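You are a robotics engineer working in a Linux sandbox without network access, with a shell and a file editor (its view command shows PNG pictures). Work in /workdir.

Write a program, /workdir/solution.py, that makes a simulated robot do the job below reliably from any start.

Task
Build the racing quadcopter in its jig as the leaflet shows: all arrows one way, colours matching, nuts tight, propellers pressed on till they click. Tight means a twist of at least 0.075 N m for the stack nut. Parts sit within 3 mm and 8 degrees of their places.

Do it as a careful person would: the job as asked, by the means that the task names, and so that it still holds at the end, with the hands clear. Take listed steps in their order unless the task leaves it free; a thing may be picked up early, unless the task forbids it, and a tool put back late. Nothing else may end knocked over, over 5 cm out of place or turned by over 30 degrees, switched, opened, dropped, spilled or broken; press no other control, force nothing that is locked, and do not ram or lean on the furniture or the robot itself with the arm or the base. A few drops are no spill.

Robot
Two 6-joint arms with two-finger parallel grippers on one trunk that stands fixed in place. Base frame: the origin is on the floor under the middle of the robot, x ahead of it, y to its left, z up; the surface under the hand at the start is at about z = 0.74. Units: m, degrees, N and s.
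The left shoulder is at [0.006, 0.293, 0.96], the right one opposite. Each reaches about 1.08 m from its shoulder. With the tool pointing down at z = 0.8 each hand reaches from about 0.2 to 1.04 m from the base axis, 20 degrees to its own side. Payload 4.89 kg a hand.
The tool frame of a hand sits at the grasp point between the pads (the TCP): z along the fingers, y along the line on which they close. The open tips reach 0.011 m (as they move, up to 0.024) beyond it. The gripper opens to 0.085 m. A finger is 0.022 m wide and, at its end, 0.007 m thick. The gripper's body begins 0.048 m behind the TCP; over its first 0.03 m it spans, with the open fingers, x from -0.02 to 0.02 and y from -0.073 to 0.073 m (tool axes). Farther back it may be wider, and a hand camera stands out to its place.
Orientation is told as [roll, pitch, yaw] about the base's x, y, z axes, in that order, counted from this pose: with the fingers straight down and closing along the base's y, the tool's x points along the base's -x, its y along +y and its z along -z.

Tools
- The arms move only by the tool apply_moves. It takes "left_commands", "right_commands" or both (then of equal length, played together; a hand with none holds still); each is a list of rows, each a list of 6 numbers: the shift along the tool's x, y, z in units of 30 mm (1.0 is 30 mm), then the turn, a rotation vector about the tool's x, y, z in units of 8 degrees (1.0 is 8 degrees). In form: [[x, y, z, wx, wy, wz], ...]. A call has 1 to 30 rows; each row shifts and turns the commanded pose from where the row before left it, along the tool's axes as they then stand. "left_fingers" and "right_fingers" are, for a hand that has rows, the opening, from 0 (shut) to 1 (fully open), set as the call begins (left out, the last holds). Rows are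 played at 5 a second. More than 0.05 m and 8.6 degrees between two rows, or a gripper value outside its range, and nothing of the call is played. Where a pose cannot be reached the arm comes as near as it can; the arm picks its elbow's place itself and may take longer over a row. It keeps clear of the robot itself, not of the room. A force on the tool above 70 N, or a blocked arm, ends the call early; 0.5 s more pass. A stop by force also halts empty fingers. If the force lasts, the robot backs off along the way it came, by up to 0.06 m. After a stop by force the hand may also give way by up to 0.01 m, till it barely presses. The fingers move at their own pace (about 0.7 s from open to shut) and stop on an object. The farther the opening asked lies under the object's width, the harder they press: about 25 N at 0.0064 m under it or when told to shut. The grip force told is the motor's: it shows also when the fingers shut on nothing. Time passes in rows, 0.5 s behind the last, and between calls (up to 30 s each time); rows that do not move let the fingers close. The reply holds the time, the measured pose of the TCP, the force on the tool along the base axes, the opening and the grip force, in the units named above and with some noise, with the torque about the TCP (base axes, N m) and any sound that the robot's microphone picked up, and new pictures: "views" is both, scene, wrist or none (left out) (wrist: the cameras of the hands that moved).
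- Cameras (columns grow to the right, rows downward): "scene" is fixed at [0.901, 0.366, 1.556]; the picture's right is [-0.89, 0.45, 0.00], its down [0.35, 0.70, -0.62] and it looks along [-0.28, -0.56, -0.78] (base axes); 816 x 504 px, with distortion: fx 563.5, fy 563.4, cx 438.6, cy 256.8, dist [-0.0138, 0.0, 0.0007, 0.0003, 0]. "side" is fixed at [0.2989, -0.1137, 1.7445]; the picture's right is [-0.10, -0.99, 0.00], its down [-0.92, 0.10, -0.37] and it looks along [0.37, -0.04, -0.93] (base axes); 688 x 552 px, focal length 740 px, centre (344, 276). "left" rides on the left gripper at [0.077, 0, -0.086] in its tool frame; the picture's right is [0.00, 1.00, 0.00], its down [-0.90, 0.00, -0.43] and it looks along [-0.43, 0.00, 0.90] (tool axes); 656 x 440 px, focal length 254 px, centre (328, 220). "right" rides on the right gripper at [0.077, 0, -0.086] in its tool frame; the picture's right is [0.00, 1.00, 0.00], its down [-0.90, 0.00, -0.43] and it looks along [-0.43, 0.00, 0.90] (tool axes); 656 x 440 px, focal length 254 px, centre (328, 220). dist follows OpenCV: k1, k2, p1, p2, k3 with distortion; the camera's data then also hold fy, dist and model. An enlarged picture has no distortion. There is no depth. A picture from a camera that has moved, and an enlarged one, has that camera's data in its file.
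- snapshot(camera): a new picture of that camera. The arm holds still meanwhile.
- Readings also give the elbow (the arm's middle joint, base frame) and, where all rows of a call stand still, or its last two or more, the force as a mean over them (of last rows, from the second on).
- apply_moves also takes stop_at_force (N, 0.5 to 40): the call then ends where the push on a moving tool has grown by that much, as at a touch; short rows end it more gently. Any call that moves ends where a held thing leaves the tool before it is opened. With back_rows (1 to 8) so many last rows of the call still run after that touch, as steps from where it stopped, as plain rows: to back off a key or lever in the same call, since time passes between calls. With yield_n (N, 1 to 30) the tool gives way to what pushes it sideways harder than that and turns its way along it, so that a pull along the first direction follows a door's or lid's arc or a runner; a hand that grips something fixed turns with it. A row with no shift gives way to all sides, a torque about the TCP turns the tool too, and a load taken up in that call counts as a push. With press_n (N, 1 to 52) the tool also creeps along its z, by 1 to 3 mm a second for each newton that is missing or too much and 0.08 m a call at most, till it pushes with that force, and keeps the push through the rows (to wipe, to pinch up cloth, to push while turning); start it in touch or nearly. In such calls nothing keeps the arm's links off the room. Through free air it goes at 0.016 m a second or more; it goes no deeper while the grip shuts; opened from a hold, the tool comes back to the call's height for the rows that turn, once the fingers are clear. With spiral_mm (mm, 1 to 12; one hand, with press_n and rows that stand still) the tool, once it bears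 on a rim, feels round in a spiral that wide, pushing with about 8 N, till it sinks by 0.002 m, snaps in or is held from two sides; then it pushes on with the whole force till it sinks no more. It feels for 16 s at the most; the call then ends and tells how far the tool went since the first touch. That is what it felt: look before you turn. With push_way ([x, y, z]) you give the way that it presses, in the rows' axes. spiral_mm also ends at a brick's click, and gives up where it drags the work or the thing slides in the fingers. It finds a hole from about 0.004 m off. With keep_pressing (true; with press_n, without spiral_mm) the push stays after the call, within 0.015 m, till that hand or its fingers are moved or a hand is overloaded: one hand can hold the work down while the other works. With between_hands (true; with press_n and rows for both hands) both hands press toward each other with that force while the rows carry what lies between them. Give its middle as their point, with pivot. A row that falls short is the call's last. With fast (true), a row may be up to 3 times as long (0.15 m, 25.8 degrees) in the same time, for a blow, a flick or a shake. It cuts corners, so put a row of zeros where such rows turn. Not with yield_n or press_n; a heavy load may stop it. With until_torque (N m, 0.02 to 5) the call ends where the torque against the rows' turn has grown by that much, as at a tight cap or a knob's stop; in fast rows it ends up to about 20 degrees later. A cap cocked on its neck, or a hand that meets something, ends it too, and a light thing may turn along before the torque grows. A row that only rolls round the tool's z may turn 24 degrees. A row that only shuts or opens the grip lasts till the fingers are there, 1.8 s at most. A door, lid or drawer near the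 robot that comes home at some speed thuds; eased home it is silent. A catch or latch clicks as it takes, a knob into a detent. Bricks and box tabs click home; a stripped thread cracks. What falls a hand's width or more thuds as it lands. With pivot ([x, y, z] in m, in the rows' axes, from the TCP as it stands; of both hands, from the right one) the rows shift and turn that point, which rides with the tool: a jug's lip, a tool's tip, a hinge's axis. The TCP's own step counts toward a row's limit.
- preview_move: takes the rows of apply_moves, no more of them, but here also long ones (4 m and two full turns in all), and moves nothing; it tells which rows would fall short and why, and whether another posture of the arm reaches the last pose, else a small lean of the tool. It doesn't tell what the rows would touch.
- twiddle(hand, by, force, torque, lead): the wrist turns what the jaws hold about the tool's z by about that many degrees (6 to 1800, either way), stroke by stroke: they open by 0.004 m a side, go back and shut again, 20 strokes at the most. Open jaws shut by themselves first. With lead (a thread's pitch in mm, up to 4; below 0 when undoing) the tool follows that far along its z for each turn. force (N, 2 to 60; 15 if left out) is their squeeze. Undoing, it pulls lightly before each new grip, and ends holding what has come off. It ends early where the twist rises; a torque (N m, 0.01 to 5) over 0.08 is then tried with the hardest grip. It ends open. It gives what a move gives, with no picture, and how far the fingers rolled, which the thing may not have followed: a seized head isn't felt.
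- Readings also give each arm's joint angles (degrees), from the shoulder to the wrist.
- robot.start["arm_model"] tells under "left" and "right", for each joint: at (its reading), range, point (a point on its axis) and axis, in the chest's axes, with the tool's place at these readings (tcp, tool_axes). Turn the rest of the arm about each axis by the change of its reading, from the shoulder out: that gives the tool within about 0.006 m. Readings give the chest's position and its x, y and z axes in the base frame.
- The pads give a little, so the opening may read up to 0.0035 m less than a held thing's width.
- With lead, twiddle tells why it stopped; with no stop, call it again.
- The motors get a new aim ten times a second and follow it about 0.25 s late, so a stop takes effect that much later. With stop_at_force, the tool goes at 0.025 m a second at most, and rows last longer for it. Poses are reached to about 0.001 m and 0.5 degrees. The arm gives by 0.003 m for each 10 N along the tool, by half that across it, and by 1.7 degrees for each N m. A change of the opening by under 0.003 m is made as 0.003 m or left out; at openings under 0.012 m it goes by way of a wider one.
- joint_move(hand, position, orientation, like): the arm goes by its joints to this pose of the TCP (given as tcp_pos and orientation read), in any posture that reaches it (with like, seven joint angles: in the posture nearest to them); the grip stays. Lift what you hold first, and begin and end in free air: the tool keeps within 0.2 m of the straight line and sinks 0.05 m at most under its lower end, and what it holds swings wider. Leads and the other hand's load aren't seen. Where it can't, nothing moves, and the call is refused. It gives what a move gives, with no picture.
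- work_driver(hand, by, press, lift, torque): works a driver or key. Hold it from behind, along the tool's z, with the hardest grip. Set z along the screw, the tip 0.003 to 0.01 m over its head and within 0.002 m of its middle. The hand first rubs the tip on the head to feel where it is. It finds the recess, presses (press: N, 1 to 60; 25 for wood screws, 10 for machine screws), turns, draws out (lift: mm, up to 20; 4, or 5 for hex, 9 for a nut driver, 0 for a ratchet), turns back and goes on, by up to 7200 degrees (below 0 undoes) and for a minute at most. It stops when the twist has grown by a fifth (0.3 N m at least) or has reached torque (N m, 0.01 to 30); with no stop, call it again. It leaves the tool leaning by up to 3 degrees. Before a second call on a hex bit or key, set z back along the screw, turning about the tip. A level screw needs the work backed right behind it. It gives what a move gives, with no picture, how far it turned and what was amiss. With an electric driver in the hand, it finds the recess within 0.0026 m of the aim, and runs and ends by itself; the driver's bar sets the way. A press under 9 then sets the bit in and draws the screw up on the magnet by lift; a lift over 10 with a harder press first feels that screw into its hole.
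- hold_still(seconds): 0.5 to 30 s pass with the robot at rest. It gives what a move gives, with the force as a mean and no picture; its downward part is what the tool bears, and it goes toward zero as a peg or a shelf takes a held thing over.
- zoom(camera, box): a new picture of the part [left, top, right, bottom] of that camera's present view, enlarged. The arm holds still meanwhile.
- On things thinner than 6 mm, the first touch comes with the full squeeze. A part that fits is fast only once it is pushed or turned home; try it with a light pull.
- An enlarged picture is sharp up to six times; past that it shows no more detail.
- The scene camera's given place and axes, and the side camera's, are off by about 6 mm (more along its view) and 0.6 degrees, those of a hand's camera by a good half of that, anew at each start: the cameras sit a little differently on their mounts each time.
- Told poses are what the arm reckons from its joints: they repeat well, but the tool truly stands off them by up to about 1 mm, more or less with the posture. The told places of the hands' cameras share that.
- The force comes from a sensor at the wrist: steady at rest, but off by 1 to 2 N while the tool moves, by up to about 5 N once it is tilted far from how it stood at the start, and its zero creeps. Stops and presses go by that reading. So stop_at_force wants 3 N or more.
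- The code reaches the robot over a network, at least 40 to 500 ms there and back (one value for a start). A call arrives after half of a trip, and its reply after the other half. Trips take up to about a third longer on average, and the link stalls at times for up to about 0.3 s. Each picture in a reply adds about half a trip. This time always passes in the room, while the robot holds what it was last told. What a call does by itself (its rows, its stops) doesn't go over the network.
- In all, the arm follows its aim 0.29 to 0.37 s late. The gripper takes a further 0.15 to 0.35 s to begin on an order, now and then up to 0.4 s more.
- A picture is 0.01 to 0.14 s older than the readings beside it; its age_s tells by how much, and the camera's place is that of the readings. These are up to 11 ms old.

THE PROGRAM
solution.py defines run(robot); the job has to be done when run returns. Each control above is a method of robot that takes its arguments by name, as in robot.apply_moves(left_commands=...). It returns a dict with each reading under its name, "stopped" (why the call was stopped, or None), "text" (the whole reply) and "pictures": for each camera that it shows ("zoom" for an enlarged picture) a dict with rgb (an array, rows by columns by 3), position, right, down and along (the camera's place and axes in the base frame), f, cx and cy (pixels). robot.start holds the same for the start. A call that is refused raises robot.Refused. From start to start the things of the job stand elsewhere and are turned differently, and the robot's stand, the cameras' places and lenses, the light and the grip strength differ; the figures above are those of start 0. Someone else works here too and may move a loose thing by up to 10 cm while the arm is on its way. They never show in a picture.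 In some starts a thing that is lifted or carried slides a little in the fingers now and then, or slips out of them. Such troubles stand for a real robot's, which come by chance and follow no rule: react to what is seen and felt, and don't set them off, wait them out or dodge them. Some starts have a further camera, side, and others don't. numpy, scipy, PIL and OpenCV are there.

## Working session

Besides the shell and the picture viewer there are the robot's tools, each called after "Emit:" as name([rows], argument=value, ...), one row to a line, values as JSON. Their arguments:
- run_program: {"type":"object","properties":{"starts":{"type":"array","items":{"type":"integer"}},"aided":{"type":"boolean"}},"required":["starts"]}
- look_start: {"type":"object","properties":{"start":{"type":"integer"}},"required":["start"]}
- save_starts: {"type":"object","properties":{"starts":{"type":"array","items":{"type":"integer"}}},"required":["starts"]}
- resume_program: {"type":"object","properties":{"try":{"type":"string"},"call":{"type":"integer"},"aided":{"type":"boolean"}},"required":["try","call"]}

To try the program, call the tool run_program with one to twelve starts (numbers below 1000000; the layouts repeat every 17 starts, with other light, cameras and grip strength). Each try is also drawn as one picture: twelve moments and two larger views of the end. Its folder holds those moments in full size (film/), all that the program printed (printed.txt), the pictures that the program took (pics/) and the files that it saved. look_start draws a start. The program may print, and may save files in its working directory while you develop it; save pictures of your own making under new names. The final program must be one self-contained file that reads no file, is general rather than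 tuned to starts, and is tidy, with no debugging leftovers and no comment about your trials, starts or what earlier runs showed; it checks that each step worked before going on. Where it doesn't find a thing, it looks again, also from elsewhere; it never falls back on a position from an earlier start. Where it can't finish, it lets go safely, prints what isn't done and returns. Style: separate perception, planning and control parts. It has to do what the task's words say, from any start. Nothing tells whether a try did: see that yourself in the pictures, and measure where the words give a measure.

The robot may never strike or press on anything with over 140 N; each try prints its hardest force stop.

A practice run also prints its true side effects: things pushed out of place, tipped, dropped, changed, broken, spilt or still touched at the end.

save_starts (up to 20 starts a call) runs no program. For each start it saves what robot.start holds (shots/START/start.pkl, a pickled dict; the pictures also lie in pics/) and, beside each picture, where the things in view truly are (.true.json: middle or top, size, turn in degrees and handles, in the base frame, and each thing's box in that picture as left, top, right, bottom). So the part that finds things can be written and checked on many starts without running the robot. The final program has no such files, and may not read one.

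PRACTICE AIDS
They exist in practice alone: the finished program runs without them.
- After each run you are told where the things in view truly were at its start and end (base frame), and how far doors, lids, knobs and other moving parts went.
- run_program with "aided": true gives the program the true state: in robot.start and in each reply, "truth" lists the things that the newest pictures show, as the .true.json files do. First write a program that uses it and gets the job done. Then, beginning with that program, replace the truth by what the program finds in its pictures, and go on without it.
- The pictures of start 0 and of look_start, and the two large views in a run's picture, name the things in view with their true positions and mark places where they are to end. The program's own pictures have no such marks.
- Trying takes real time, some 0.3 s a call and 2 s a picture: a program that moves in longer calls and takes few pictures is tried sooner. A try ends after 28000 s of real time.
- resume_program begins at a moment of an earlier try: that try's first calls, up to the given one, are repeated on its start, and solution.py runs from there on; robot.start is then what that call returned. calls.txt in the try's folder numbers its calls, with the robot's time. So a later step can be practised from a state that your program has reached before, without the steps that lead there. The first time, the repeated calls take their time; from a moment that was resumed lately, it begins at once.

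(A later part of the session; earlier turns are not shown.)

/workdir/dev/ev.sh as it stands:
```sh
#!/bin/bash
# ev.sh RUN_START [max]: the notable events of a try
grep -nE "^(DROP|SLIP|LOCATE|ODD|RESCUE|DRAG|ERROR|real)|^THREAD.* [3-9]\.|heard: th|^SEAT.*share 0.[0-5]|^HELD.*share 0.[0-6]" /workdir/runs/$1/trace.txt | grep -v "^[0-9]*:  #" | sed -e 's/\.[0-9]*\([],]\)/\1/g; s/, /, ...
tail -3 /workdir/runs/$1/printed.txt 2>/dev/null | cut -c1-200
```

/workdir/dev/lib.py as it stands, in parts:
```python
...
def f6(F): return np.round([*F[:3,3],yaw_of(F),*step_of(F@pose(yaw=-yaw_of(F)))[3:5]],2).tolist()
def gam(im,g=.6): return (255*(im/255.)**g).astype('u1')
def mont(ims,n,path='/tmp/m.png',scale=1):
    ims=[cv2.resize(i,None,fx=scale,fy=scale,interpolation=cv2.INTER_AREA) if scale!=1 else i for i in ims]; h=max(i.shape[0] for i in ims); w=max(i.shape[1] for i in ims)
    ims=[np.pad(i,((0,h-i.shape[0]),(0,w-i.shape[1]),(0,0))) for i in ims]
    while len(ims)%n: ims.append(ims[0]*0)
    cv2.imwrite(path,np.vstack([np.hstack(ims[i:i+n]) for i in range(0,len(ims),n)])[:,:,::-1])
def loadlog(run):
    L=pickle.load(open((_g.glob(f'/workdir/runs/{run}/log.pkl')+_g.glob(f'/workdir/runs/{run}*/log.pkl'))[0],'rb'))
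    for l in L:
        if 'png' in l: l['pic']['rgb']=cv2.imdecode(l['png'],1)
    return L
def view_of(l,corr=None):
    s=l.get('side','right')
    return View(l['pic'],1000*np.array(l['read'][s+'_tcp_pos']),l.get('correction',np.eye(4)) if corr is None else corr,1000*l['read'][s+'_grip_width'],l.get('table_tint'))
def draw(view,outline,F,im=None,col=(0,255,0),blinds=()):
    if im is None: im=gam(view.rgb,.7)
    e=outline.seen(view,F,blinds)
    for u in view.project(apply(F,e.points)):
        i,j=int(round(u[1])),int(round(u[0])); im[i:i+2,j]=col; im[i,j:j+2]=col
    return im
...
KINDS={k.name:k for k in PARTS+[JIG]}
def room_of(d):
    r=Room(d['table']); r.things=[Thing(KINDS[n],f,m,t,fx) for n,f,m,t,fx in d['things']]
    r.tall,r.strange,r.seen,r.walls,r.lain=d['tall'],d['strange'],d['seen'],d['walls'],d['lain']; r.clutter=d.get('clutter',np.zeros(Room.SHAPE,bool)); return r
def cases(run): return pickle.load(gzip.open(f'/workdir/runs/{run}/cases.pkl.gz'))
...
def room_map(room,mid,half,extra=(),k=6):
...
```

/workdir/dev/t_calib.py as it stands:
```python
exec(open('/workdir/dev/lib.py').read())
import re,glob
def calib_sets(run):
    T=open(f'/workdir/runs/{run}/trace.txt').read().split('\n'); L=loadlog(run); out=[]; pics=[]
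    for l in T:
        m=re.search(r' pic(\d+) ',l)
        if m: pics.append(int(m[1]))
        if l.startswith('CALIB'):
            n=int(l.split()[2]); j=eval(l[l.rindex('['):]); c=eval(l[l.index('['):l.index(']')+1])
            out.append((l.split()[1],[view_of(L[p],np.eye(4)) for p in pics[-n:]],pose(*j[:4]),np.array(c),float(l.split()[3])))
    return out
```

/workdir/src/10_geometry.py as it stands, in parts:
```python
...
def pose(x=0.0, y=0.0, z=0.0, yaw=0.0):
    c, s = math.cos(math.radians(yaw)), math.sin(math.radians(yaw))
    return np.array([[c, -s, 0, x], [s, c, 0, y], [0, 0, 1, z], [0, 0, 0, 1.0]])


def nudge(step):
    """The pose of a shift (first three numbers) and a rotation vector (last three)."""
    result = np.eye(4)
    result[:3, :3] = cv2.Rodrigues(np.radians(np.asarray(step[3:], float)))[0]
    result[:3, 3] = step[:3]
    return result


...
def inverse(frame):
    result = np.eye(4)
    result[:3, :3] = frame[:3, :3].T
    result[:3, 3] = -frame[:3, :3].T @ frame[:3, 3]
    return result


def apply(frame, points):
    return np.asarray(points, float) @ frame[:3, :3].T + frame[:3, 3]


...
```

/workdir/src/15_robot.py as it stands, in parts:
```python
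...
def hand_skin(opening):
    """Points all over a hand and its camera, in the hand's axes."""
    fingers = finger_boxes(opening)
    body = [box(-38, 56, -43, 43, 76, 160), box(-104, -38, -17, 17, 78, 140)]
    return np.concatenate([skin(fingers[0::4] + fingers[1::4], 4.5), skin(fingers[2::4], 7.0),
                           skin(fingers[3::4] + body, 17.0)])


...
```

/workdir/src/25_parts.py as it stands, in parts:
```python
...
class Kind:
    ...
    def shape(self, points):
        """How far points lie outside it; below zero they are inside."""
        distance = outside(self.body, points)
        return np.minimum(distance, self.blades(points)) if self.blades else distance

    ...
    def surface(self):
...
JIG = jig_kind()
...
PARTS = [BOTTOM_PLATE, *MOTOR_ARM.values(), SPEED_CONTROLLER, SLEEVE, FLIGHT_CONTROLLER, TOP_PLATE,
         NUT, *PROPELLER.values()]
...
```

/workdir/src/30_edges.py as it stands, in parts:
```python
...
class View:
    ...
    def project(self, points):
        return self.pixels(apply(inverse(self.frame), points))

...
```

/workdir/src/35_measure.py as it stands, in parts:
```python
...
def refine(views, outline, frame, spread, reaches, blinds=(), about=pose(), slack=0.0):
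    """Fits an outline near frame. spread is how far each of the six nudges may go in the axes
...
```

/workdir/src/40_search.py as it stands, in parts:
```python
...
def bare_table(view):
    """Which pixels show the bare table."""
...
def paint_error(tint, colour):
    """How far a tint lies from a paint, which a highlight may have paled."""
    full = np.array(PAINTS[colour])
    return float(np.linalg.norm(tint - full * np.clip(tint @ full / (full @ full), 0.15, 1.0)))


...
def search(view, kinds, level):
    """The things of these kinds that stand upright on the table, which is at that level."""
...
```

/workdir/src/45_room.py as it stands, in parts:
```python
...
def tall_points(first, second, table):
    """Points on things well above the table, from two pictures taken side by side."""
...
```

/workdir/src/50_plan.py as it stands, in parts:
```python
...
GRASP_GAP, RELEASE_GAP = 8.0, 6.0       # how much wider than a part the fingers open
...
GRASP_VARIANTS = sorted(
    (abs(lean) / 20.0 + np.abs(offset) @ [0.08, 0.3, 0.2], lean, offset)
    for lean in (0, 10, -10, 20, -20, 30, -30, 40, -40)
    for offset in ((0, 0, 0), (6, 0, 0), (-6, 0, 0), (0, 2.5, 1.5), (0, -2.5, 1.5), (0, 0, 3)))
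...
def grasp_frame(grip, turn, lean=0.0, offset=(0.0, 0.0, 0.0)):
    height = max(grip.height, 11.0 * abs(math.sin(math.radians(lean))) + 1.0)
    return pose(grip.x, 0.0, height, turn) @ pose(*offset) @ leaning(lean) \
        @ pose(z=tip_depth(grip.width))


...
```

```bash
cd /workdir; for s in 100 108 109 111 113 114 115 116 117 118; do echo "== $s $(dev/ev.sh 033_start$s 12 | cut -c1-110 | tr '\n' '|')"; done; grep -n "^[A-Z]" runs/033_start112/trace.txt | grep -v "CASE\|STOCK" | head -24 | cut -c1-180; export OMP_NUM_THREADS=1; cat > /tmp/a.py <<'E'
exec(open('/workdir/dev/lib.py').read())
L=loadlog('033_start110'); print(len(L))
V=[view_of(l) for l in L]
for i in (4,5,6,7,9): print(i,V[i].table_tint,[(round(t.merit,2),f6(t.frame)[:4]) for t in search(V[i],[JIG],740.)])
b=bare_table(V[4])
mont([V[3].rgb,V[4].rgb,np.dstack([b*255]*3).astype('u1'),V[0].rgb],2)
E
python3 /tmp/a.py; sed -n 111,147p src/40_search.py
```

```text
== 100 785:real 1967|
== 108 744:LOCATE blue propeller [478,-390,739,-18,-0,0] tilt 0 e 0.63 f 1.31 b 0.00 s 1.00|857:real 2130|
== 109 146:LOCATE red motor arm [558,-62,738,92,0,0] tilt 0 e 0.52 f 1.14 b 0.00 s 0.90|789:real 2078|
== 111 773:real 1971|
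== 113 796:real 1991|
== 114 225:SLIP red motor arm [907,-52,787,135,0,-0]|234:LOCATE red motor arm [863,66,743,-162,64,109] tilt 127 e -0.02 f -0.03 b 0.12 s 0.55|236:LOCATE red motor arm [735,-172,778,127,68,-83] tilt 108 e -0.35 f -0.67 b 0.23 s 0.25|241:ODD red motor arm [[898,27],[850,295],[911,284],[965,271],[920,333],[977,322]]|249:LOCATE red motor arm [946,-29,739,132,0,-0] tilt 1 e 0.45 f 1.13 b 0.00 s 0.86|823:real 2135|
== 115 122:LOCATE bottom plate [849,-104,739,-98,-0,0] tilt 0 e 0.86 f 1.21 b 0.00 s 0.89|143:LOCATE bottom plate [850,-104,739,-98,-0,0] tilt 0 e 0.86 f 1.22 b 0.00 s 0.89|163:LOCATE bottom plate [850,-103,739,-98,-0,0] tilt 0 e 0.89 f 1.22 b 0.00 s 0.90|183:LOCATE bottom plate [850,-101,739,-98,-0,0] tilt 0 e 0.92 f 1.21 b 0.00 s 0.91|214:LOCATE bottom plate [853,-59,739,-98,0,0] tilt 0 e 0.91 f 1.20 b 0.00 s 0.90|296:LOCATE blue motor arm [466,-80,738,-56,-0,-0] tilt 0 e 0.49 f 1.09 b 0.00 s 0.88|919:real 2176|
== 116 785:real 2001|
== 117 192:LOCATE blue motor arm [558,-36,738,112,0,-0] tilt 1 e 0.53 f 1.13 b 0.00 s 0.90|811:real 2152|
== 118 174:SLIP blue motor arm [615,148,788,-55,-0,0]|182:LOCATE blue motor arm [889,-137,903,112,-64,3] tilt 65 e 0.00 f 0.00 b 0.00 s 1.00|184:LOCATE blue motor arm [889,-137,903,112,-64,3] tilt 65 e 0.00 f 0.00 b 0.00 s 1.00|189:ODD blue motor arm [[652,80],[800,293],[860,282],[872,333]]|197:LOCATE blue motor arm [618,141,738,-61,0,-0] tilt 1 e 0.47 f 1.16 b 0.00 s 0.90|842:real 2158|
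31:CALIB right 8 0.99 [2.38, 1.01, -4.54, -0.08, -0.1, -0.33] [714.62, -231.37, 739.37, -102.77, 0.0, 0.0]
32:WALLS right [(-103, 628), (-103, 629), (-14, 1154), (-14, 1155), (-14, 1168), (-13, 1161), (-13, 1162), (-13, 1166), (-12, 1151), (-12, 1152), (-12, 1153), (-12, 1157), (-12, 11
67:CALIB left 5 0.98 [-2.6, -4.44, 0.93, -0.06, 0.51, 0.06] [713.98, -231.19, 739.37, -102.47, 0.0, 0.0]
68:WALLS left [(-103, 628), (-103, 629), (-14, 1154), (-14, 1155), (-14, 1168), (-13, 1161), (-13, 1162), (-13, 1166), (-12, 1151), (-12, 1152), (-12, 1153), (-12, 1157), (-12, 115
109:LOCATE bottom plate [890.37, -121.81, 738.22, -91.03, -0.05, 0.42] tilt 0 edges 0.91 filled 1.21 before 0.00 share 0.90 sup 1602
110:PLAN bottom plate 0
111:DRAG bottom plate right [910.57, -104.17, 817.48, 131.0, -15.09, -13.12] [12.0, 0.0, 0.0]
128:LOCATE bottom plate [897.86, -121.02, 738.29, -91.59, -0.01, 0.38] tilt 0 edges 0.90 filled 1.19 before 0.00 share 0.90 sup 1575
136:LOCATE bottom plate [897.75, -121.1, 738.3, -91.6, 0.05, 0.43] tilt 0 edges 0.91 filled 1.21 before 0.00 share 0.90 sup 1587
137:PLAN bottom plate 1
138:DRAG bottom plate right [918.15, -103.73, 817.58, 130.93, -15.11, -13.1] [12.0, 0.0, 0.0]
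153:LOCATE bottom plate [905.37, -120.15, 738.49, -93.61, -0.07, 0.39] tilt 0 edges 0.90 filled 1.19 before 0.00 share 0.90 sup 1582
161:LOCATE bottom plate [905.25, -120.5, 738.9, -93.55, 0.01, 0.43] tilt 0 edges 0.89 filled 1.19 before 0.00 share 0.89 sup 1554
162:PLAN bottom plate 2
163:DRAG bottom plate right [926.62, -103.37, 818.18, 145.88, -11.22, -16.56] [8.0, 8.0, 0.0]
177:LOCATE bottom plate [911.71, -112.99, 738.27, -94.72, -0.03, 0.23] tilt 0 edges 0.88 filled 1.19 before 0.00 share 0.89 sup 1540
185:LOCATE bottom plate [911.85, -113.27, 738.63, -94.73, 0.07, 0.41] tilt 0 edges 0.91 filled 1.19 before 0.00 share 0.90 sup 1592
186:PLAN bottom plate 3
187:DRAG bottom plate right [933.58, -96.58, 817.92, 146.24, -11.11, -16.63] [8.0, 8.0, 0.0]
201:LOCATE bottom plate [918.09, -105.4, 738.56, -95.78, 0.02, 0.22] tilt 0 edges 0.85 filled 1.17 before 0.00 share 0.88 sup 1492
209:LOCATE bottom plate [918.16, -105.5, 738.68, -95.93, 0.14, 0.43] tilt 0 edges 0.87 filled 1.19 before 0.00 share 0.89 sup 1531
210:PLAN bottom plate 4
211:DRAG bottom plate right [895.92, -121.35, 814.14, -33.37, 0.0, 0.0] [12.0, 3.0, 0.0]
225:LOCATE bottom plate [925.3, -103.5, 738.39, -95.69, 0.18, 0.31] tilt 0 edges 0.86 filled 1.17 before 0.00 share 0.88 sup 1498
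19
4 [ 0.25 -0.36] [(0.61, [662.12, -184.33, 740.0, -102.84])]
5 [ 0.25 -0.36] [(0.69, [663.24, -180.43, 740.0, -102.97])]
6 [ 0.25 -0.36] [(0.64, [661.24, -187.78, 740.0, -102.71])]
7 [ 0.25 -0.36] []
9 [ 0.25 -0.36] [(0.63, [664.98, -184.89, 740.0, -102.84])]
def matches(view, kind, point, size, level):
    """The ways in which a thing of this kind may make up a blob."""
    core, radius = kind.core, girth(kind.core)
    middle = view.on_level(view.project(point), level + (core.foot + core.top) / 2)
    tint = paint_of(view, kind, pose(middle[0] - core.x, middle[1], level))
    if not 0.75 * radius < size < 1.2 * radius + 4.0 or paint_error(tint, kind.colour) > 0.3:
        return
    field = view.field(max(1.0, radius / 60.0) * view.density(point))
    for frame in likely_frames(view, field, kind, middle, level):
        if view.shows(apply(frame, kind.outline.edges.points)).mean() > 0.7:
            fit = refine([view], kind.outline, frame, [4, 4, 1.5, 0, 0, 4 if kind.symmetry else 0],
                         (radius / 20 + 2.5, 2.0, 1.6, 1.6), about=pose(core.x))
            tint = paint_of(view, kind, fit.frame)
            yield Thing(kind, levelled(fit.frame, level),
                        fit.share - 1.5 * paint_error(tint, kind.colour), tint)


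def search(view, kinds, level):
    """The things of these kinds that stand upright on the table, which is at that level."""
    found = []
    for point, size in blobs(view, bare_table(view), level + 6.0):
        if not any(thing.covers(point) for thing in found):
            tried = [thing for kind in kinds for thing in matches(view, kind, point, size, level)]
            best = max(tried, key=lambda thing: thing.merit, default=None)
            if best is not None and best.merit > LEAST_MERIT:
                found.append(best)
    return found


def silhouettes(view, things, margin):
    """Which pixels the things cover."""
    mask = np.zeros(view.rgb.shape[:2], np.uint8)
    for thing in things:
        for corners in thing.extent(margin).reshape(-1, 8, 3):
            if apply(inverse(view.frame), corners)[:, 2].min() > 10.0:
                cv2.fillConvexPoly(mask, cv2.convexHull(view.project(corners).astype(np.int32)), 1)
    return mask > 0
```

View /tmp/m.png

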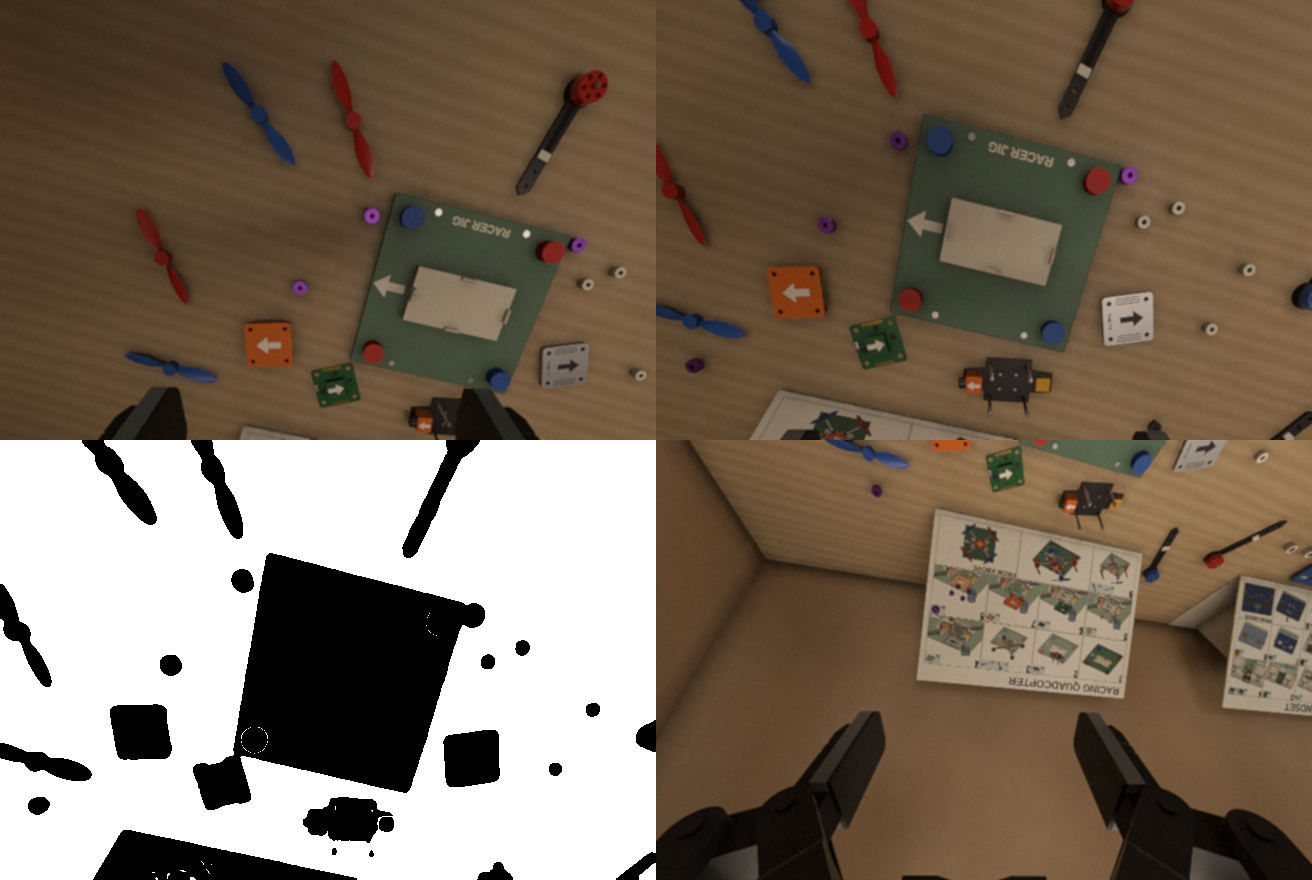

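```bash
cd /workdir; export OMP_NUM_THREADS=1; grep -n "PAINTS" -A5 src/25_parts.py | head -12; cat > /tmp/a.py <<'E'
exec(open('/workdir/dev/lib.py').read())
import glob
for r in sorted(glob.glob('/workdir/runs/03[23]*'))+sorted(glob.glob('/workdir/runs/02[78]*')):
    r=r.split('/')[-1]; L=loadlog(r); v=view_of(L[4])
    for t in search(v,[JIG],740.): print(r[9:],'table',v.table_tint,'lum',int(np.median(v.rgb)),'jig',t.tint,'err',round(paint_error(t.tint,'pale green'),2),'share',round(t.merit+1.5*paint_error(t.tint,'pale green'),2))
E
python3 /tmp/a.py
```

```text
13:PAINTS = {"red": (1.3, -0.1), "blue": (-0.45, 0.75), "purple": (1.1, 1.55), "orange": (0.85, -1.05),
14-          "green": (-0.76, -0.48), "pale green": (-0.3, -0.22), "grey": (0.07, -0.12)}
15-
16-# An upright prism: a box of half sizes a and b round (x, y), grown by radius.
17-Solid = namedtuple("Solid", "x y a b radius foot top")
18-# The pads close across width at x, their tips at that height, with the hand at one of the turns.
100 table [ 0.29 -0.37] lum 80 jig [-0.2  -0.12] err 0.02 share 1.0
101 table [ 0.28 -0.34] lum 86 jig [-0.18 -0.13] err 0.0 share 1.0
102 table [ 0.28 -0.36] lum 80 jig [-0.2  -0.13] err 0.01 share 1.0
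103 table [ 0.27 -0.39] lum 86 jig [-0.19 -0.13] err 0.0 share 1.0
104 table [ 0.24 -0.3 ] lum 78 jig [-0.19 -0.13] err 0.01 share 0.99
105 table [ 0.25 -0.34] lum 74 jig [-0.19 -0.13] err 0.01 share 1.0
106 table [ 0.22 -0.33] lum 83 jig [-0.19 -0.13] err 0.01 share 1.0
107 table [ 0.21 -0.33] lum 84 jig [-0.19 -0.14] err 0.0 share 0.99
100 table [ 0.29 -0.37] lum 80 jig [-0.2  -0.12] err 0.02 share 1.0
108 table [ 0.21 -0.29] lum 82 jig [-0.2  -0.13] err 0.01 share 1.0
109 table [ 0.23 -0.33] lum 75 jig [-0.19 -0.13] err 0.01 share 1.0
110 table [ 0.25 -0.36] lum 73 jig [-0.2  -0.13] err 0.02 share 0.64
111 table [ 0.21 -0.29] lum 88 jig [-0.21 -0.15] err 0.01 share 0.98
112 table [ 0.27 -0.37] lum 71 jig [-0.19 -0.13] err 0.01 share 1.0
113 table [ 0.29 -0.35] lum 77 jig [-0.19 -0.14] err 0.0 share 0.98
114 table [ 0.25 -0.34] lum 65 jig [-0.19 -0.12] err 0.01 share 1.0
115 table [ 0.31 -0.34] lum 64 jig [-0.19 -0.13] err 0.0 share 1.0
116 table [ 0.25 -0.33] lum 80 jig [-0.19 -0.13] err 0.01 share 1.0
117 table [ 0.3  -0.42] lum 81 jig [-0.19 -0.13] err 0.01 share 1.0
118 table [ 0.24 -0.36] lum 82 jig [-0.19 -0.13] err 0.01 share 1.0
43 table [ 0.27 -0.31] lum 88 jig [-0.2  -0.14] err 0.0 share 0.98
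44 table [ 0.22 -0.34] lum 113 jig [-0.2  -0.13] err 0.01 share 0.99
46 table [ 0.26 -0.35] lum 89 jig [-0.19 -0.13] err 0.01 share 1.0
52 table [ 0.28 -0.34] lum 81 jig [-0.19 -0.13] err 0.01 share 1.0
42 table [ 0.22 -0.28] lum 85 jig [-0.2  -0.13] err 0.02 share 1.0
48 table [ 0.25 -0.36] lum 73 jig [-0.19 -0.13] err 0.01 share 1.0
49 table [ 0.27 -0.36] lum 89 jig [-0.2  -0.13] err 0.01 share 1.0
50 table [ 0.24 -0.34] lum 73 jig [-0.19 -0.12] err 0.02 share 1.0
```

```bash
cd /workdir; export OMP_NUM_THREADS=1; sed -n 1,60p src/45_room.py; cat > /tmp/b.py <<'E'
exec(open('/workdir/dev/lib.py').read())
ims=[]
for run in ('033_start112','033_start115'):
    C,P=cases(run); p=P[0]; room=room_of(p['room']); kind=KINDS[p['kind']]
    ims.append(room_map(room,p['frame'][:3,3],240,[(apply(p['frame'],kind.surface[0]),(255,0,0))],k=3))
    L=loadlog(run); ims.append(view_of(L[0]).rgb)
mont(ims,2)
E
python3 /tmp/b.py
```

```text
# ======================================================================================
# Perception: the room, with its tall things, its walls and what lies on the table
# ======================================================================================

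def tall_points(first, second, table):
    """Points on things well above the table, from two pictures taken side by side."""
    lens = np.array([[first.f, 0, first.centre[0]], [0, first.f, first.centre[1]], [0, 0, 1]])
    between = inverse(first.frame) @ second.frame
    greys = [cv2.cvtColor(view.rgb, cv2.COLOR_RGB2GRAY) for view in (first, second)]
    greys[1] = cv2.warpPerspective(greys[1], lens @ between[:3, :3] @ np.linalg.inv(lens),
                                   greys[1].shape[::-1], borderMode=cv2.BORDER_REPLICATE)
    span = 80
    matcher = cv2.StereoSGBM_create(0, span, 5, 200, 1600, 1, 31, 15, 300, 1)
    padded = [np.pad(grey, ((0, 0), (span, 0)), "edge") for grey in greys]
    shift = matcher.compute(*padded)[:, span:] / 16.0
    light = np.log(cv2.GaussianBlur(greys[0].astype(np.float32), (0, 0), 1.0) + 20.0)
    rows, columns = np.nonzero((np.abs(np.gradient(light, axis=1)) > 0.035) & (shift > 8.0))
    depth = first.f * between[0, 3] / shift[rows, columns]
    flat = (np.stack([columns, rows], 1) - first.centre) / first.f
    points = apply(first.frame, np.column_stack([flat * depth[:, None], depth]))
    return points[(points[:, 2] > table + 40.0) & (depth < 750.0) & first.shows(points)
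                  & second.shows(points)]


def table_edges(view, table):
    """The long lines where the bare table steps into shade: each an outward normal and offset."""
    light = np.log(view.blurred(0.7).mean(-1) + 10.0)
    slope = np.dstack(np.gradient(light)[::-1])
    sharp = cv2.Canny(*(np.int16(1000 * slope[..., axis]) for axis in (0, 1)), 35, 60,
                      L2gradient=True) > 0
    pixels, darker = np.argwhere(sharp)[:, ::-1], -unit(slope[sharp])
    inside = np.clip(np.round(pixels - 6 * darker), 0, PICTURE_SIZE - 1).astype(int)
    eye = view.frame[:2, 3]
    points = view.on_level(pixels, table)
    outward = (darker * (pixels - view.project([*eye, table]))).sum(1) > 0
    sharp[sharp] = keep = bare_table(view)[inside[:, 1], inside[:, 0]] & outward \
        & view.shows(points) & (np.linalg.norm(points[:, :2] - eye, axis=1) < 1200.0)
    lines = cv2.HoughLines(sharp.astype(np.uint8), 1.5, math.radians(0.25), 80)
    edges = []
    for rho, theta in [] if lines is None else lines[:30, 0]:
        across = np.array([math.cos(theta), math.sin(theta)])
        on_line = (np.abs(pixels @ across - rho) < 1.5) & (np.abs(darker @ across) > 0.9)
        chosen = points[keep & on_line, :2]
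        if len(chosen) > 80:
            along, normal = np.linalg.svd(chosen - chosen.mean(0), full_matrices=False)[2]
            normal = normal * np.sign((chosen.mean(0) - eye) @ normal)
            if 10.0 * len(np.unique(chosen @ along // 10.0)) > 300.0:
                edges.append((normal, float(chosen.mean(0) @ normal)))
    return edges


def disc(radius):
    size = 2 * round(radius / Room.CELL) + 1
    return cv2.getStructuringElement(cv2.MORPH_ELLIPSE, (size, size))


def grown(mask, margin):
    return cv2.dilate(mask.astype(np.uint8), disc(margin)) > 0

Traceback (most recent call last):
  File "/tmp/b.py", line 4, in <module>
    C,P=cases(run); p=P[0]; room=room_of(p['room']); kind=KINDS[p['kind']]
                      ~^^^
IndexError: list index out of range
```

View /tmp/m.png

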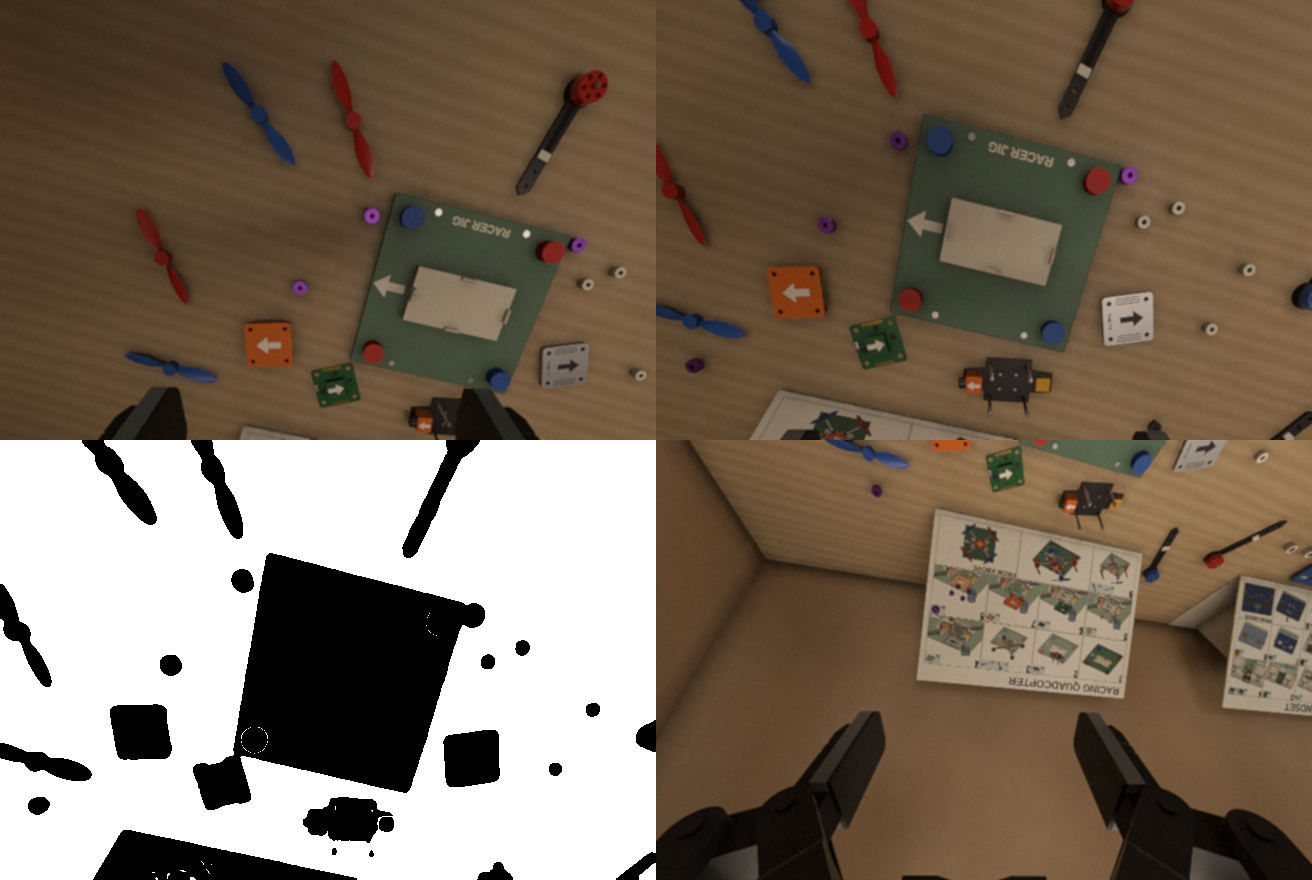

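```bash
cd /workdir; export OMP_NUM_THREADS=1; cat > /tmp/a.py <<'E'
exec(open('/workdir/dev/lib.py').read())
L=loadlog('033_start110'); V=[view_of(l) for l in L]
print({k:v for k,v in L[4]['pic'].items() if k!='rgb'}); print({k:v for k,v in L[0]['pic'].items() if k!='rgb'})
for i in (4,5,6):
    t=search(V[i],[JIG],740.)[0]
    for sp in ([4,4,1.5,0,0,4],[4,4,8,0,0,4],[4,4,8,1,1,4]):
        f=refine([V[i]],JIG.outline,t.frame,sp,(7.5,4,2,1.6,1.6)); print(i,sp,round(f.share,2),f6(f.frame))
t=search(V[4],[JIG],740.)[0]
im=draw(V[4],JIG.outline,t.frame)[90:370,200:500]
C,P=cases('033_start112'); p=P[0]; room=room_of(p['room']); kind=KINDS[p['kind']]
mont([cv2.resize(im,None,fx=1.7,fy=1.7),room_map(room,p['frame'][:3,3],240,[(apply(p['frame'],kind.surface[0]),(255,0,0))],k=3)],2)
print(p['room']['walls'][:3])
E
python3 /tmp/a.py; grep -n "^[A-Z]" runs/033_start115/trace.txt | grep -v "CASE\|STOCK\|WALL" | sed -n 3,14p | cut -c1-150; sed -n 100,114p runs/033_start115/trace.txt | cut -c1-170
```

```text
{'position': array([ 0.65, -0.2 ,  1.19]), 'right': array([-0.01,  1.  , -0.  ]), 'down': array([0.96, 0.01, 0.28]), 'along': array([ 0.28,  0.  , -0.96]), 'f': 402.2, 'cx': 327.4, 'cy': 348.6, 'age_s': 0.031}
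{'position': array([ 0.56, -0.35,  1.19]), 'right': array([ 0.,  1., -0.]), 'down': array([0.47, 0.  , 0.88]), 'along': array([ 0.88, -0.  , -0.47]), 'f': 253.8, 'cx': 328.0, 'cy': 220.0, 'age_s': 0.05}
4 [4, 4, 1.5, 0, 0, 4] 0.63 [662.11, -184.34, 741.86, -102.84, 0.0, 0.0]
4 [4, 4, 8, 0, 0, 4] 1.0 [662.98, -183.6, 751.11, -102.94, 0.0, 0.0]
4 [4, 4, 8, 1, 1, 4] 1.0 [662.97, -183.59, 751.13, -102.94, 0.06, 0.01]
5 [4, 4, 1.5, 0, 0, 4] 0.71 [663.22, -180.4, 742.54, -102.99, 0.0, 0.0]
5 [4, 4, 8, 0, 0, 4] 0.95 [663.8, -184.95, 751.86, -102.94, 0.0, 0.0]
5 [4, 4, 8, 1, 1, 4] 0.97 [663.73, -185.0, 751.91, -102.92, -0.0, 0.26]
6 [4, 4, 1.5, 0, 0, 4] 0.66 [661.24, -187.73, 741.41, -102.71, 0.0, 0.0]
6 [4, 4, 8, 0, 0, 4] 0.98 [662.51, -184.02, 748.81, -102.95, 0.0, 0.0]
6 [4, 4, 8, 1, 1, 4] 0.99 [662.5, -183.96, 748.88, -102.94, -0.02, 0.01]
[(array([ 0.97, -0.22]), 1162.121786459136), (array([ 0.98, -0.21]), 1157.001254293376), (array([ 0.97, -0.22]), 1162.0576226391763)]
102:SHIFT bottom plate right [849.89, -106.68, 739.87, -98.51, 0.0, 0.0] [34.75, 0.0, 33.11, 180.0, -0.0, -10.0] [851.77, -63.43, 739.87, -98.51, 0.0,
106:CONFIRM bottom plate [-1.09, -0.52, -0.0, -0.01, 0.0, 0.0] share 0.93 sup 249
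107:UPRIGHT bottom plate 271 -343
122:LOCATE bottom plate [849.95, -104.97, 739.42, -98.55, -0.11, 0.34] tilt 0 edges 0.86 filled 1.21 before 0.00 share 0.89 sup 1505
123:SHIFT bottom plate right [849.95, -104.97, 739.87, -98.55, 0.0, 0.0] [34.75, 0.0, 36.11, 180.0, -0.0, -10.0] [851.8, -63.43, 739.87, -98.55, 0.0, 
127:CONFIRM bottom plate [-0.35, -0.36, -0.01, 0.16, 0.0, 0.0] share 0.91 sup 254
128:UPRIGHT bottom plate 284 -353
143:LOCATE bottom plate [850.1, -104.16, 739.51, -98.63, -0.29, 0.36] tilt 0 edges 0.86 filled 1.22 before 0.00 share 0.89 sup 1511
144:SHIFT bottom plate right [850.1, -104.16, 739.87, -98.63, 0.0, 0.0] [34.75, 0.0, 36.11, 180.0, -0.0, -10.0] [851.85, -63.44, 739.87, -98.63, 0.0, 
147:CONFIRM bottom plate [-0.28, -0.06, -0.01, 0.26, 0.0, 0.0] share 0.92 sup 249
148:UPRIGHT bottom plate 263 -330
163:LOCATE bottom plate [850.28, -103.07, 739.27, -98.59, -0.3, 0.3] tilt 0 edges 0.89 filled 1.22 before 0.00 share 0.90 sup 1564
  #86 t=138.4 apply r 8 {'right_fingers': 1.0} p=[758.6, -341.5, 933.0] o=[0.1, 19.0, 0.0] F=[1.0, -0.8, -1.0] w=85.1 g=0.0
  #87 pic40 right f=391.7
SHIFT bottom plate right [849.89, -106.68, 739.87, -98.51, 0.0, 0.0] [34.75, 0.0, 33.11, 180.0, -0.0, -10.0] [851.77, -63.43, 739.87, -98.51, 0.0, 0.0]
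  #88 t=143.1 apply r 13 {'right_fingers': 0.341} p=[844.7, -141.0, 831.2] o=[0.1, 10.0, 81.4] F=[0.5, -0.3, 0.0] w=28.8 g=0.2
  #89 t=144.1 apply r 1  p=[844.5, -141.2, 828.0] o=[0.2, 10.0, 81.4] F=[0.0, -0.2, 0.2] w=28.8 g=0.0
  #90 pic41 right f=637.5
CONFIRM bottom plate [-1.09, -0.52, -0.0, -0.01, 0.0, 0.0] share 0.93 sup 249
UPRIGHT bottom plate 271 -343
  #91 t=145.6 apply r 2  p=[844.6, -140.1, 795.0] o=[0.2, 10.0, 81.4] F=[0.2, -0.1, -0.2] w=28.8 g=0.1
  #92 t=147.5 apply r 6 {'stop_at_force': 5.0} p=[844.5, -140.3, 779.5] o=[0.2, 9.9, 81.5] F=[0.7, -0.3, -0.1] w=28.8 g=0.6 stopped in row 6 (right hand): the force on th
  #93 t=148.7 apply r 2  p=[844.3, -139.3, 834.4] o=[0.0, 9.9, 81.4] F=[0.6, 0.1, -0.5] w=28.8 g=0.1
  #94 t=151.9 apply r 12 {'right_fingers': 1.0} p=[821.1, -119.3, 1016.2] o=[-0.2, 4.8, 0.1] F=[0.4, -0.6, 0.0] w=85.1 g=0.0
  #95 pic42 right f=454.9
  #96 t=153.5 apply r 3 {'right_fingers': 1.0} p=[887.4, -149.0, 1052.6] o=[-0.1, -8.2, 0.1] F=[-0.1, 0.0, 0.6] w=85.1 g=0.0
  #97 pic43 right f=463.0
```

View /tmp/m.png

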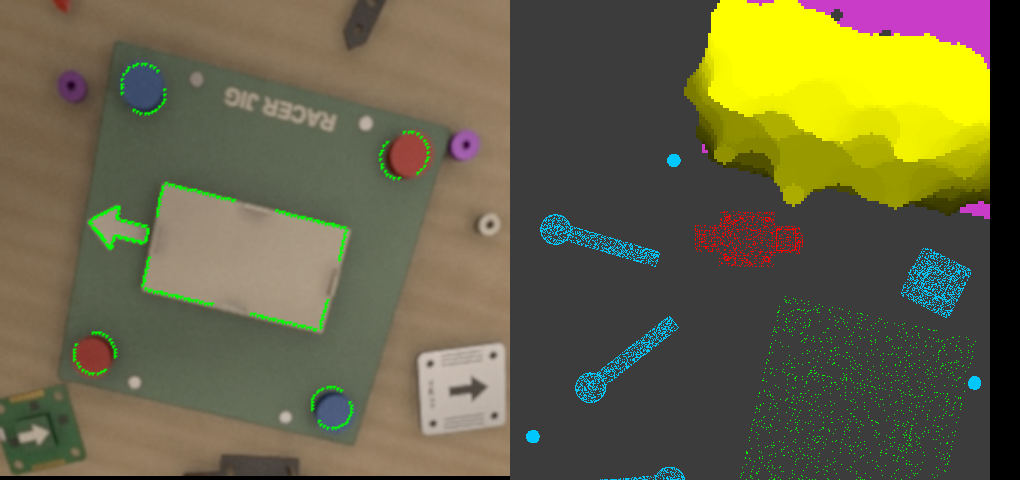

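```bash
cd /workdir; export OMP_NUM_THREADS=1; cat > /tmp/a.py <<'E'
exec(open('/workdir/dev/t_calib.py').read())
import collections
for kind in PARTS:
    g=kind.grip; sk=hand_skin(round(g.width+GRASP_GAP)); bad=collections.defaultdict(list)
    for cost,lean,off in GRASP_VARIANTS:
        for turn in g.turns:
            d=kind.shape(apply(grasp_frame(g,turn,lean,off),sk)).min()
            if d<1.0: bad[turn].append((lean,off,round(d,1)))
    print(kind.name,len(g.turns),{t:len(b) for t,b in bad.items()} ,[x for b in bad.values() for x in b if x[0]==0 and x[1]==(0,0,0)])
ims=[]
for run in ('033_start112','027_start44','033_start115'):
    L=loadlog(run); S=calib_sets(run); cor=nudge(S[0][3])
    a,b=view_of(L[0],cor),view_of(L[1],cor); pts=tall_points(a,b,740.)
    im=np.zeros((400,600,3),'u1'); n=pose(yaw=-12.7)
    q=apply(inverse(n),pts); q=q[(q[:,1]>-100)&(q[:,1]<200)]
    for x,y,z in q:
        i,j=int(399-(z-740)*1.4),int((x-850)*2)
        if 0<=i<400 and 0<=j<600: im[i,j]=(255,255,0)
    ims+=[im,gam(a.rgb,.8)[:400,56:]]
mont(ims,2,scale=.8)
E
python3 /tmp/a.py
```

```text
bottom plate 2 {0: 26, 180: 26} []
red motor arm 24 {-75: 28, -60: 28, -45: 25, 45: 25, 60: 28, 75: 28, -135: 25, -120: 28, -105: 28, 105: 28, 120: 28, 135: 25, -180: 18, -165: 18, -150: 21, -90: 26, -30: 21, -15: 18, 0: 18, 15: 18, 30: 21, 90: 26, 150: 21, 165: 18} []
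blue motor arm 24 {-75: 28, -60: 28, -45: 25, 45: 25, 60: 28, 75: 28, -135: 25, -120: 28, -105: 28, 105: 28, 120: 28, 135: 25, -180: 18, -165: 18, -150: 21, -90: 26, -30: 21, -15: 18, 0: 18, 15: 18, 30: 21, 90: 26, 150: 21, 165: 18} []
speed controller 4 {} []
spacer sleeve 24 {} []
flight controller 4 {90: 36, -90: 36, 0: 28, 180: 28} [(0, (0, 0, 0), np.float64(0.4)), (0, (0, 0, 0), np.float64(0.4))]
top plate 4 {} []
stack nut 24 {} []
red propeller 2 {} []
blue propeller 2 {} []
```

View /tmp/m.png

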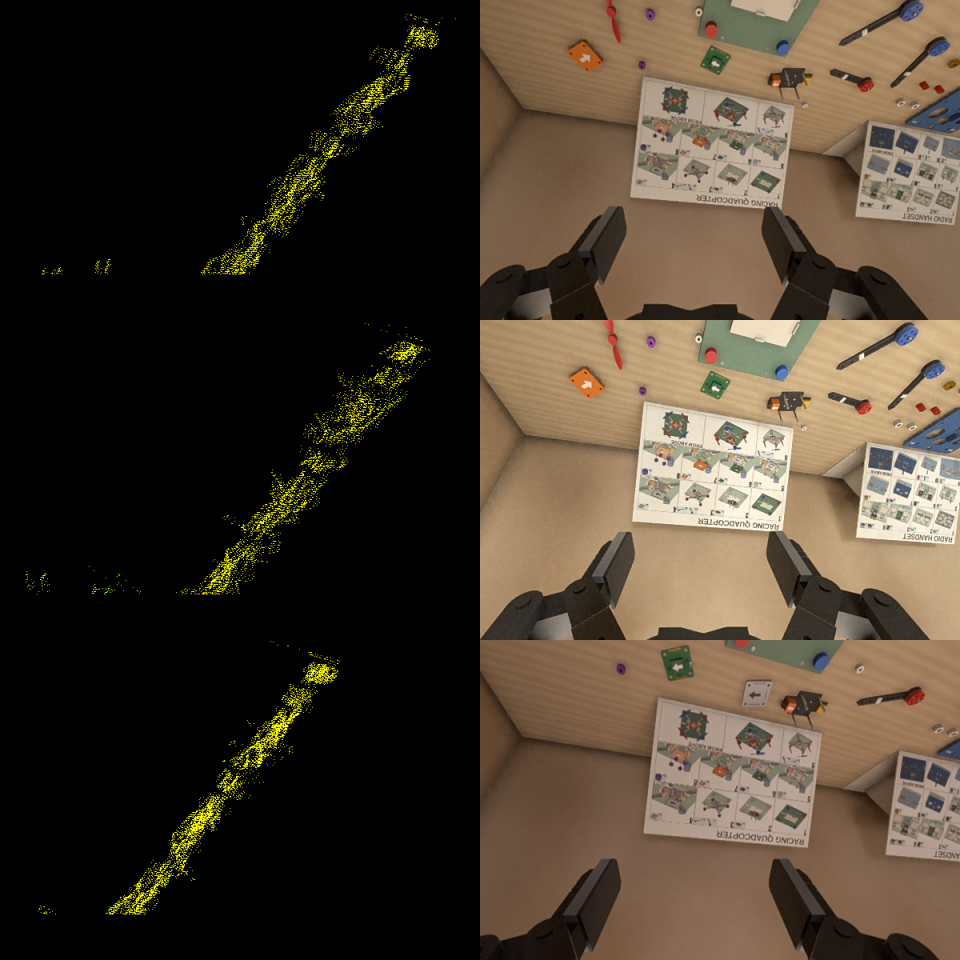

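```bash
cd /workdir; export OMP_NUM_THREADS=1; cat > /tmp/a.py <<'E'
exec(open('/workdir/dev/t_calib.py').read())
ims=[]
for run in ('033_start112','027_start44','033_start115'):
    L=loadlog(run); S=calib_sets(run); cor=nudge(S[1][3]); k=[i for i,l in enumerate(L) if l.get('side')=='left'][0]
    a,b=view_of(L[k],cor),view_of(L[k+1],cor); pts=tall_points(a,b,740.)
    im=np.zeros((400,600,3),'u1'); n=pose(yaw=-12.7)
    q=apply(inverse(n),pts); sel=(q[:,1]>-100)&(q[:,1]<200); 
    for x,y,z in q[sel]:
        i,j=int(399-(z-740)*1.4),int((x-850)*2)
        if 0<=i<400 and 0<=j<600: im[i,j]=(255,255,0)
    p=gam(a.rgb,.8)
    for u,v in a.project(pts[sel&(q[:,0]<945+(q[:,2]-780)*.58)]).astype(int): p[v,u]=(255,0,255)
    ims+=[im,p[:400,:600]]
mont(ims,2,scale=.8)
E
python3 /tmp/a.py
```

```text
(no output)
```

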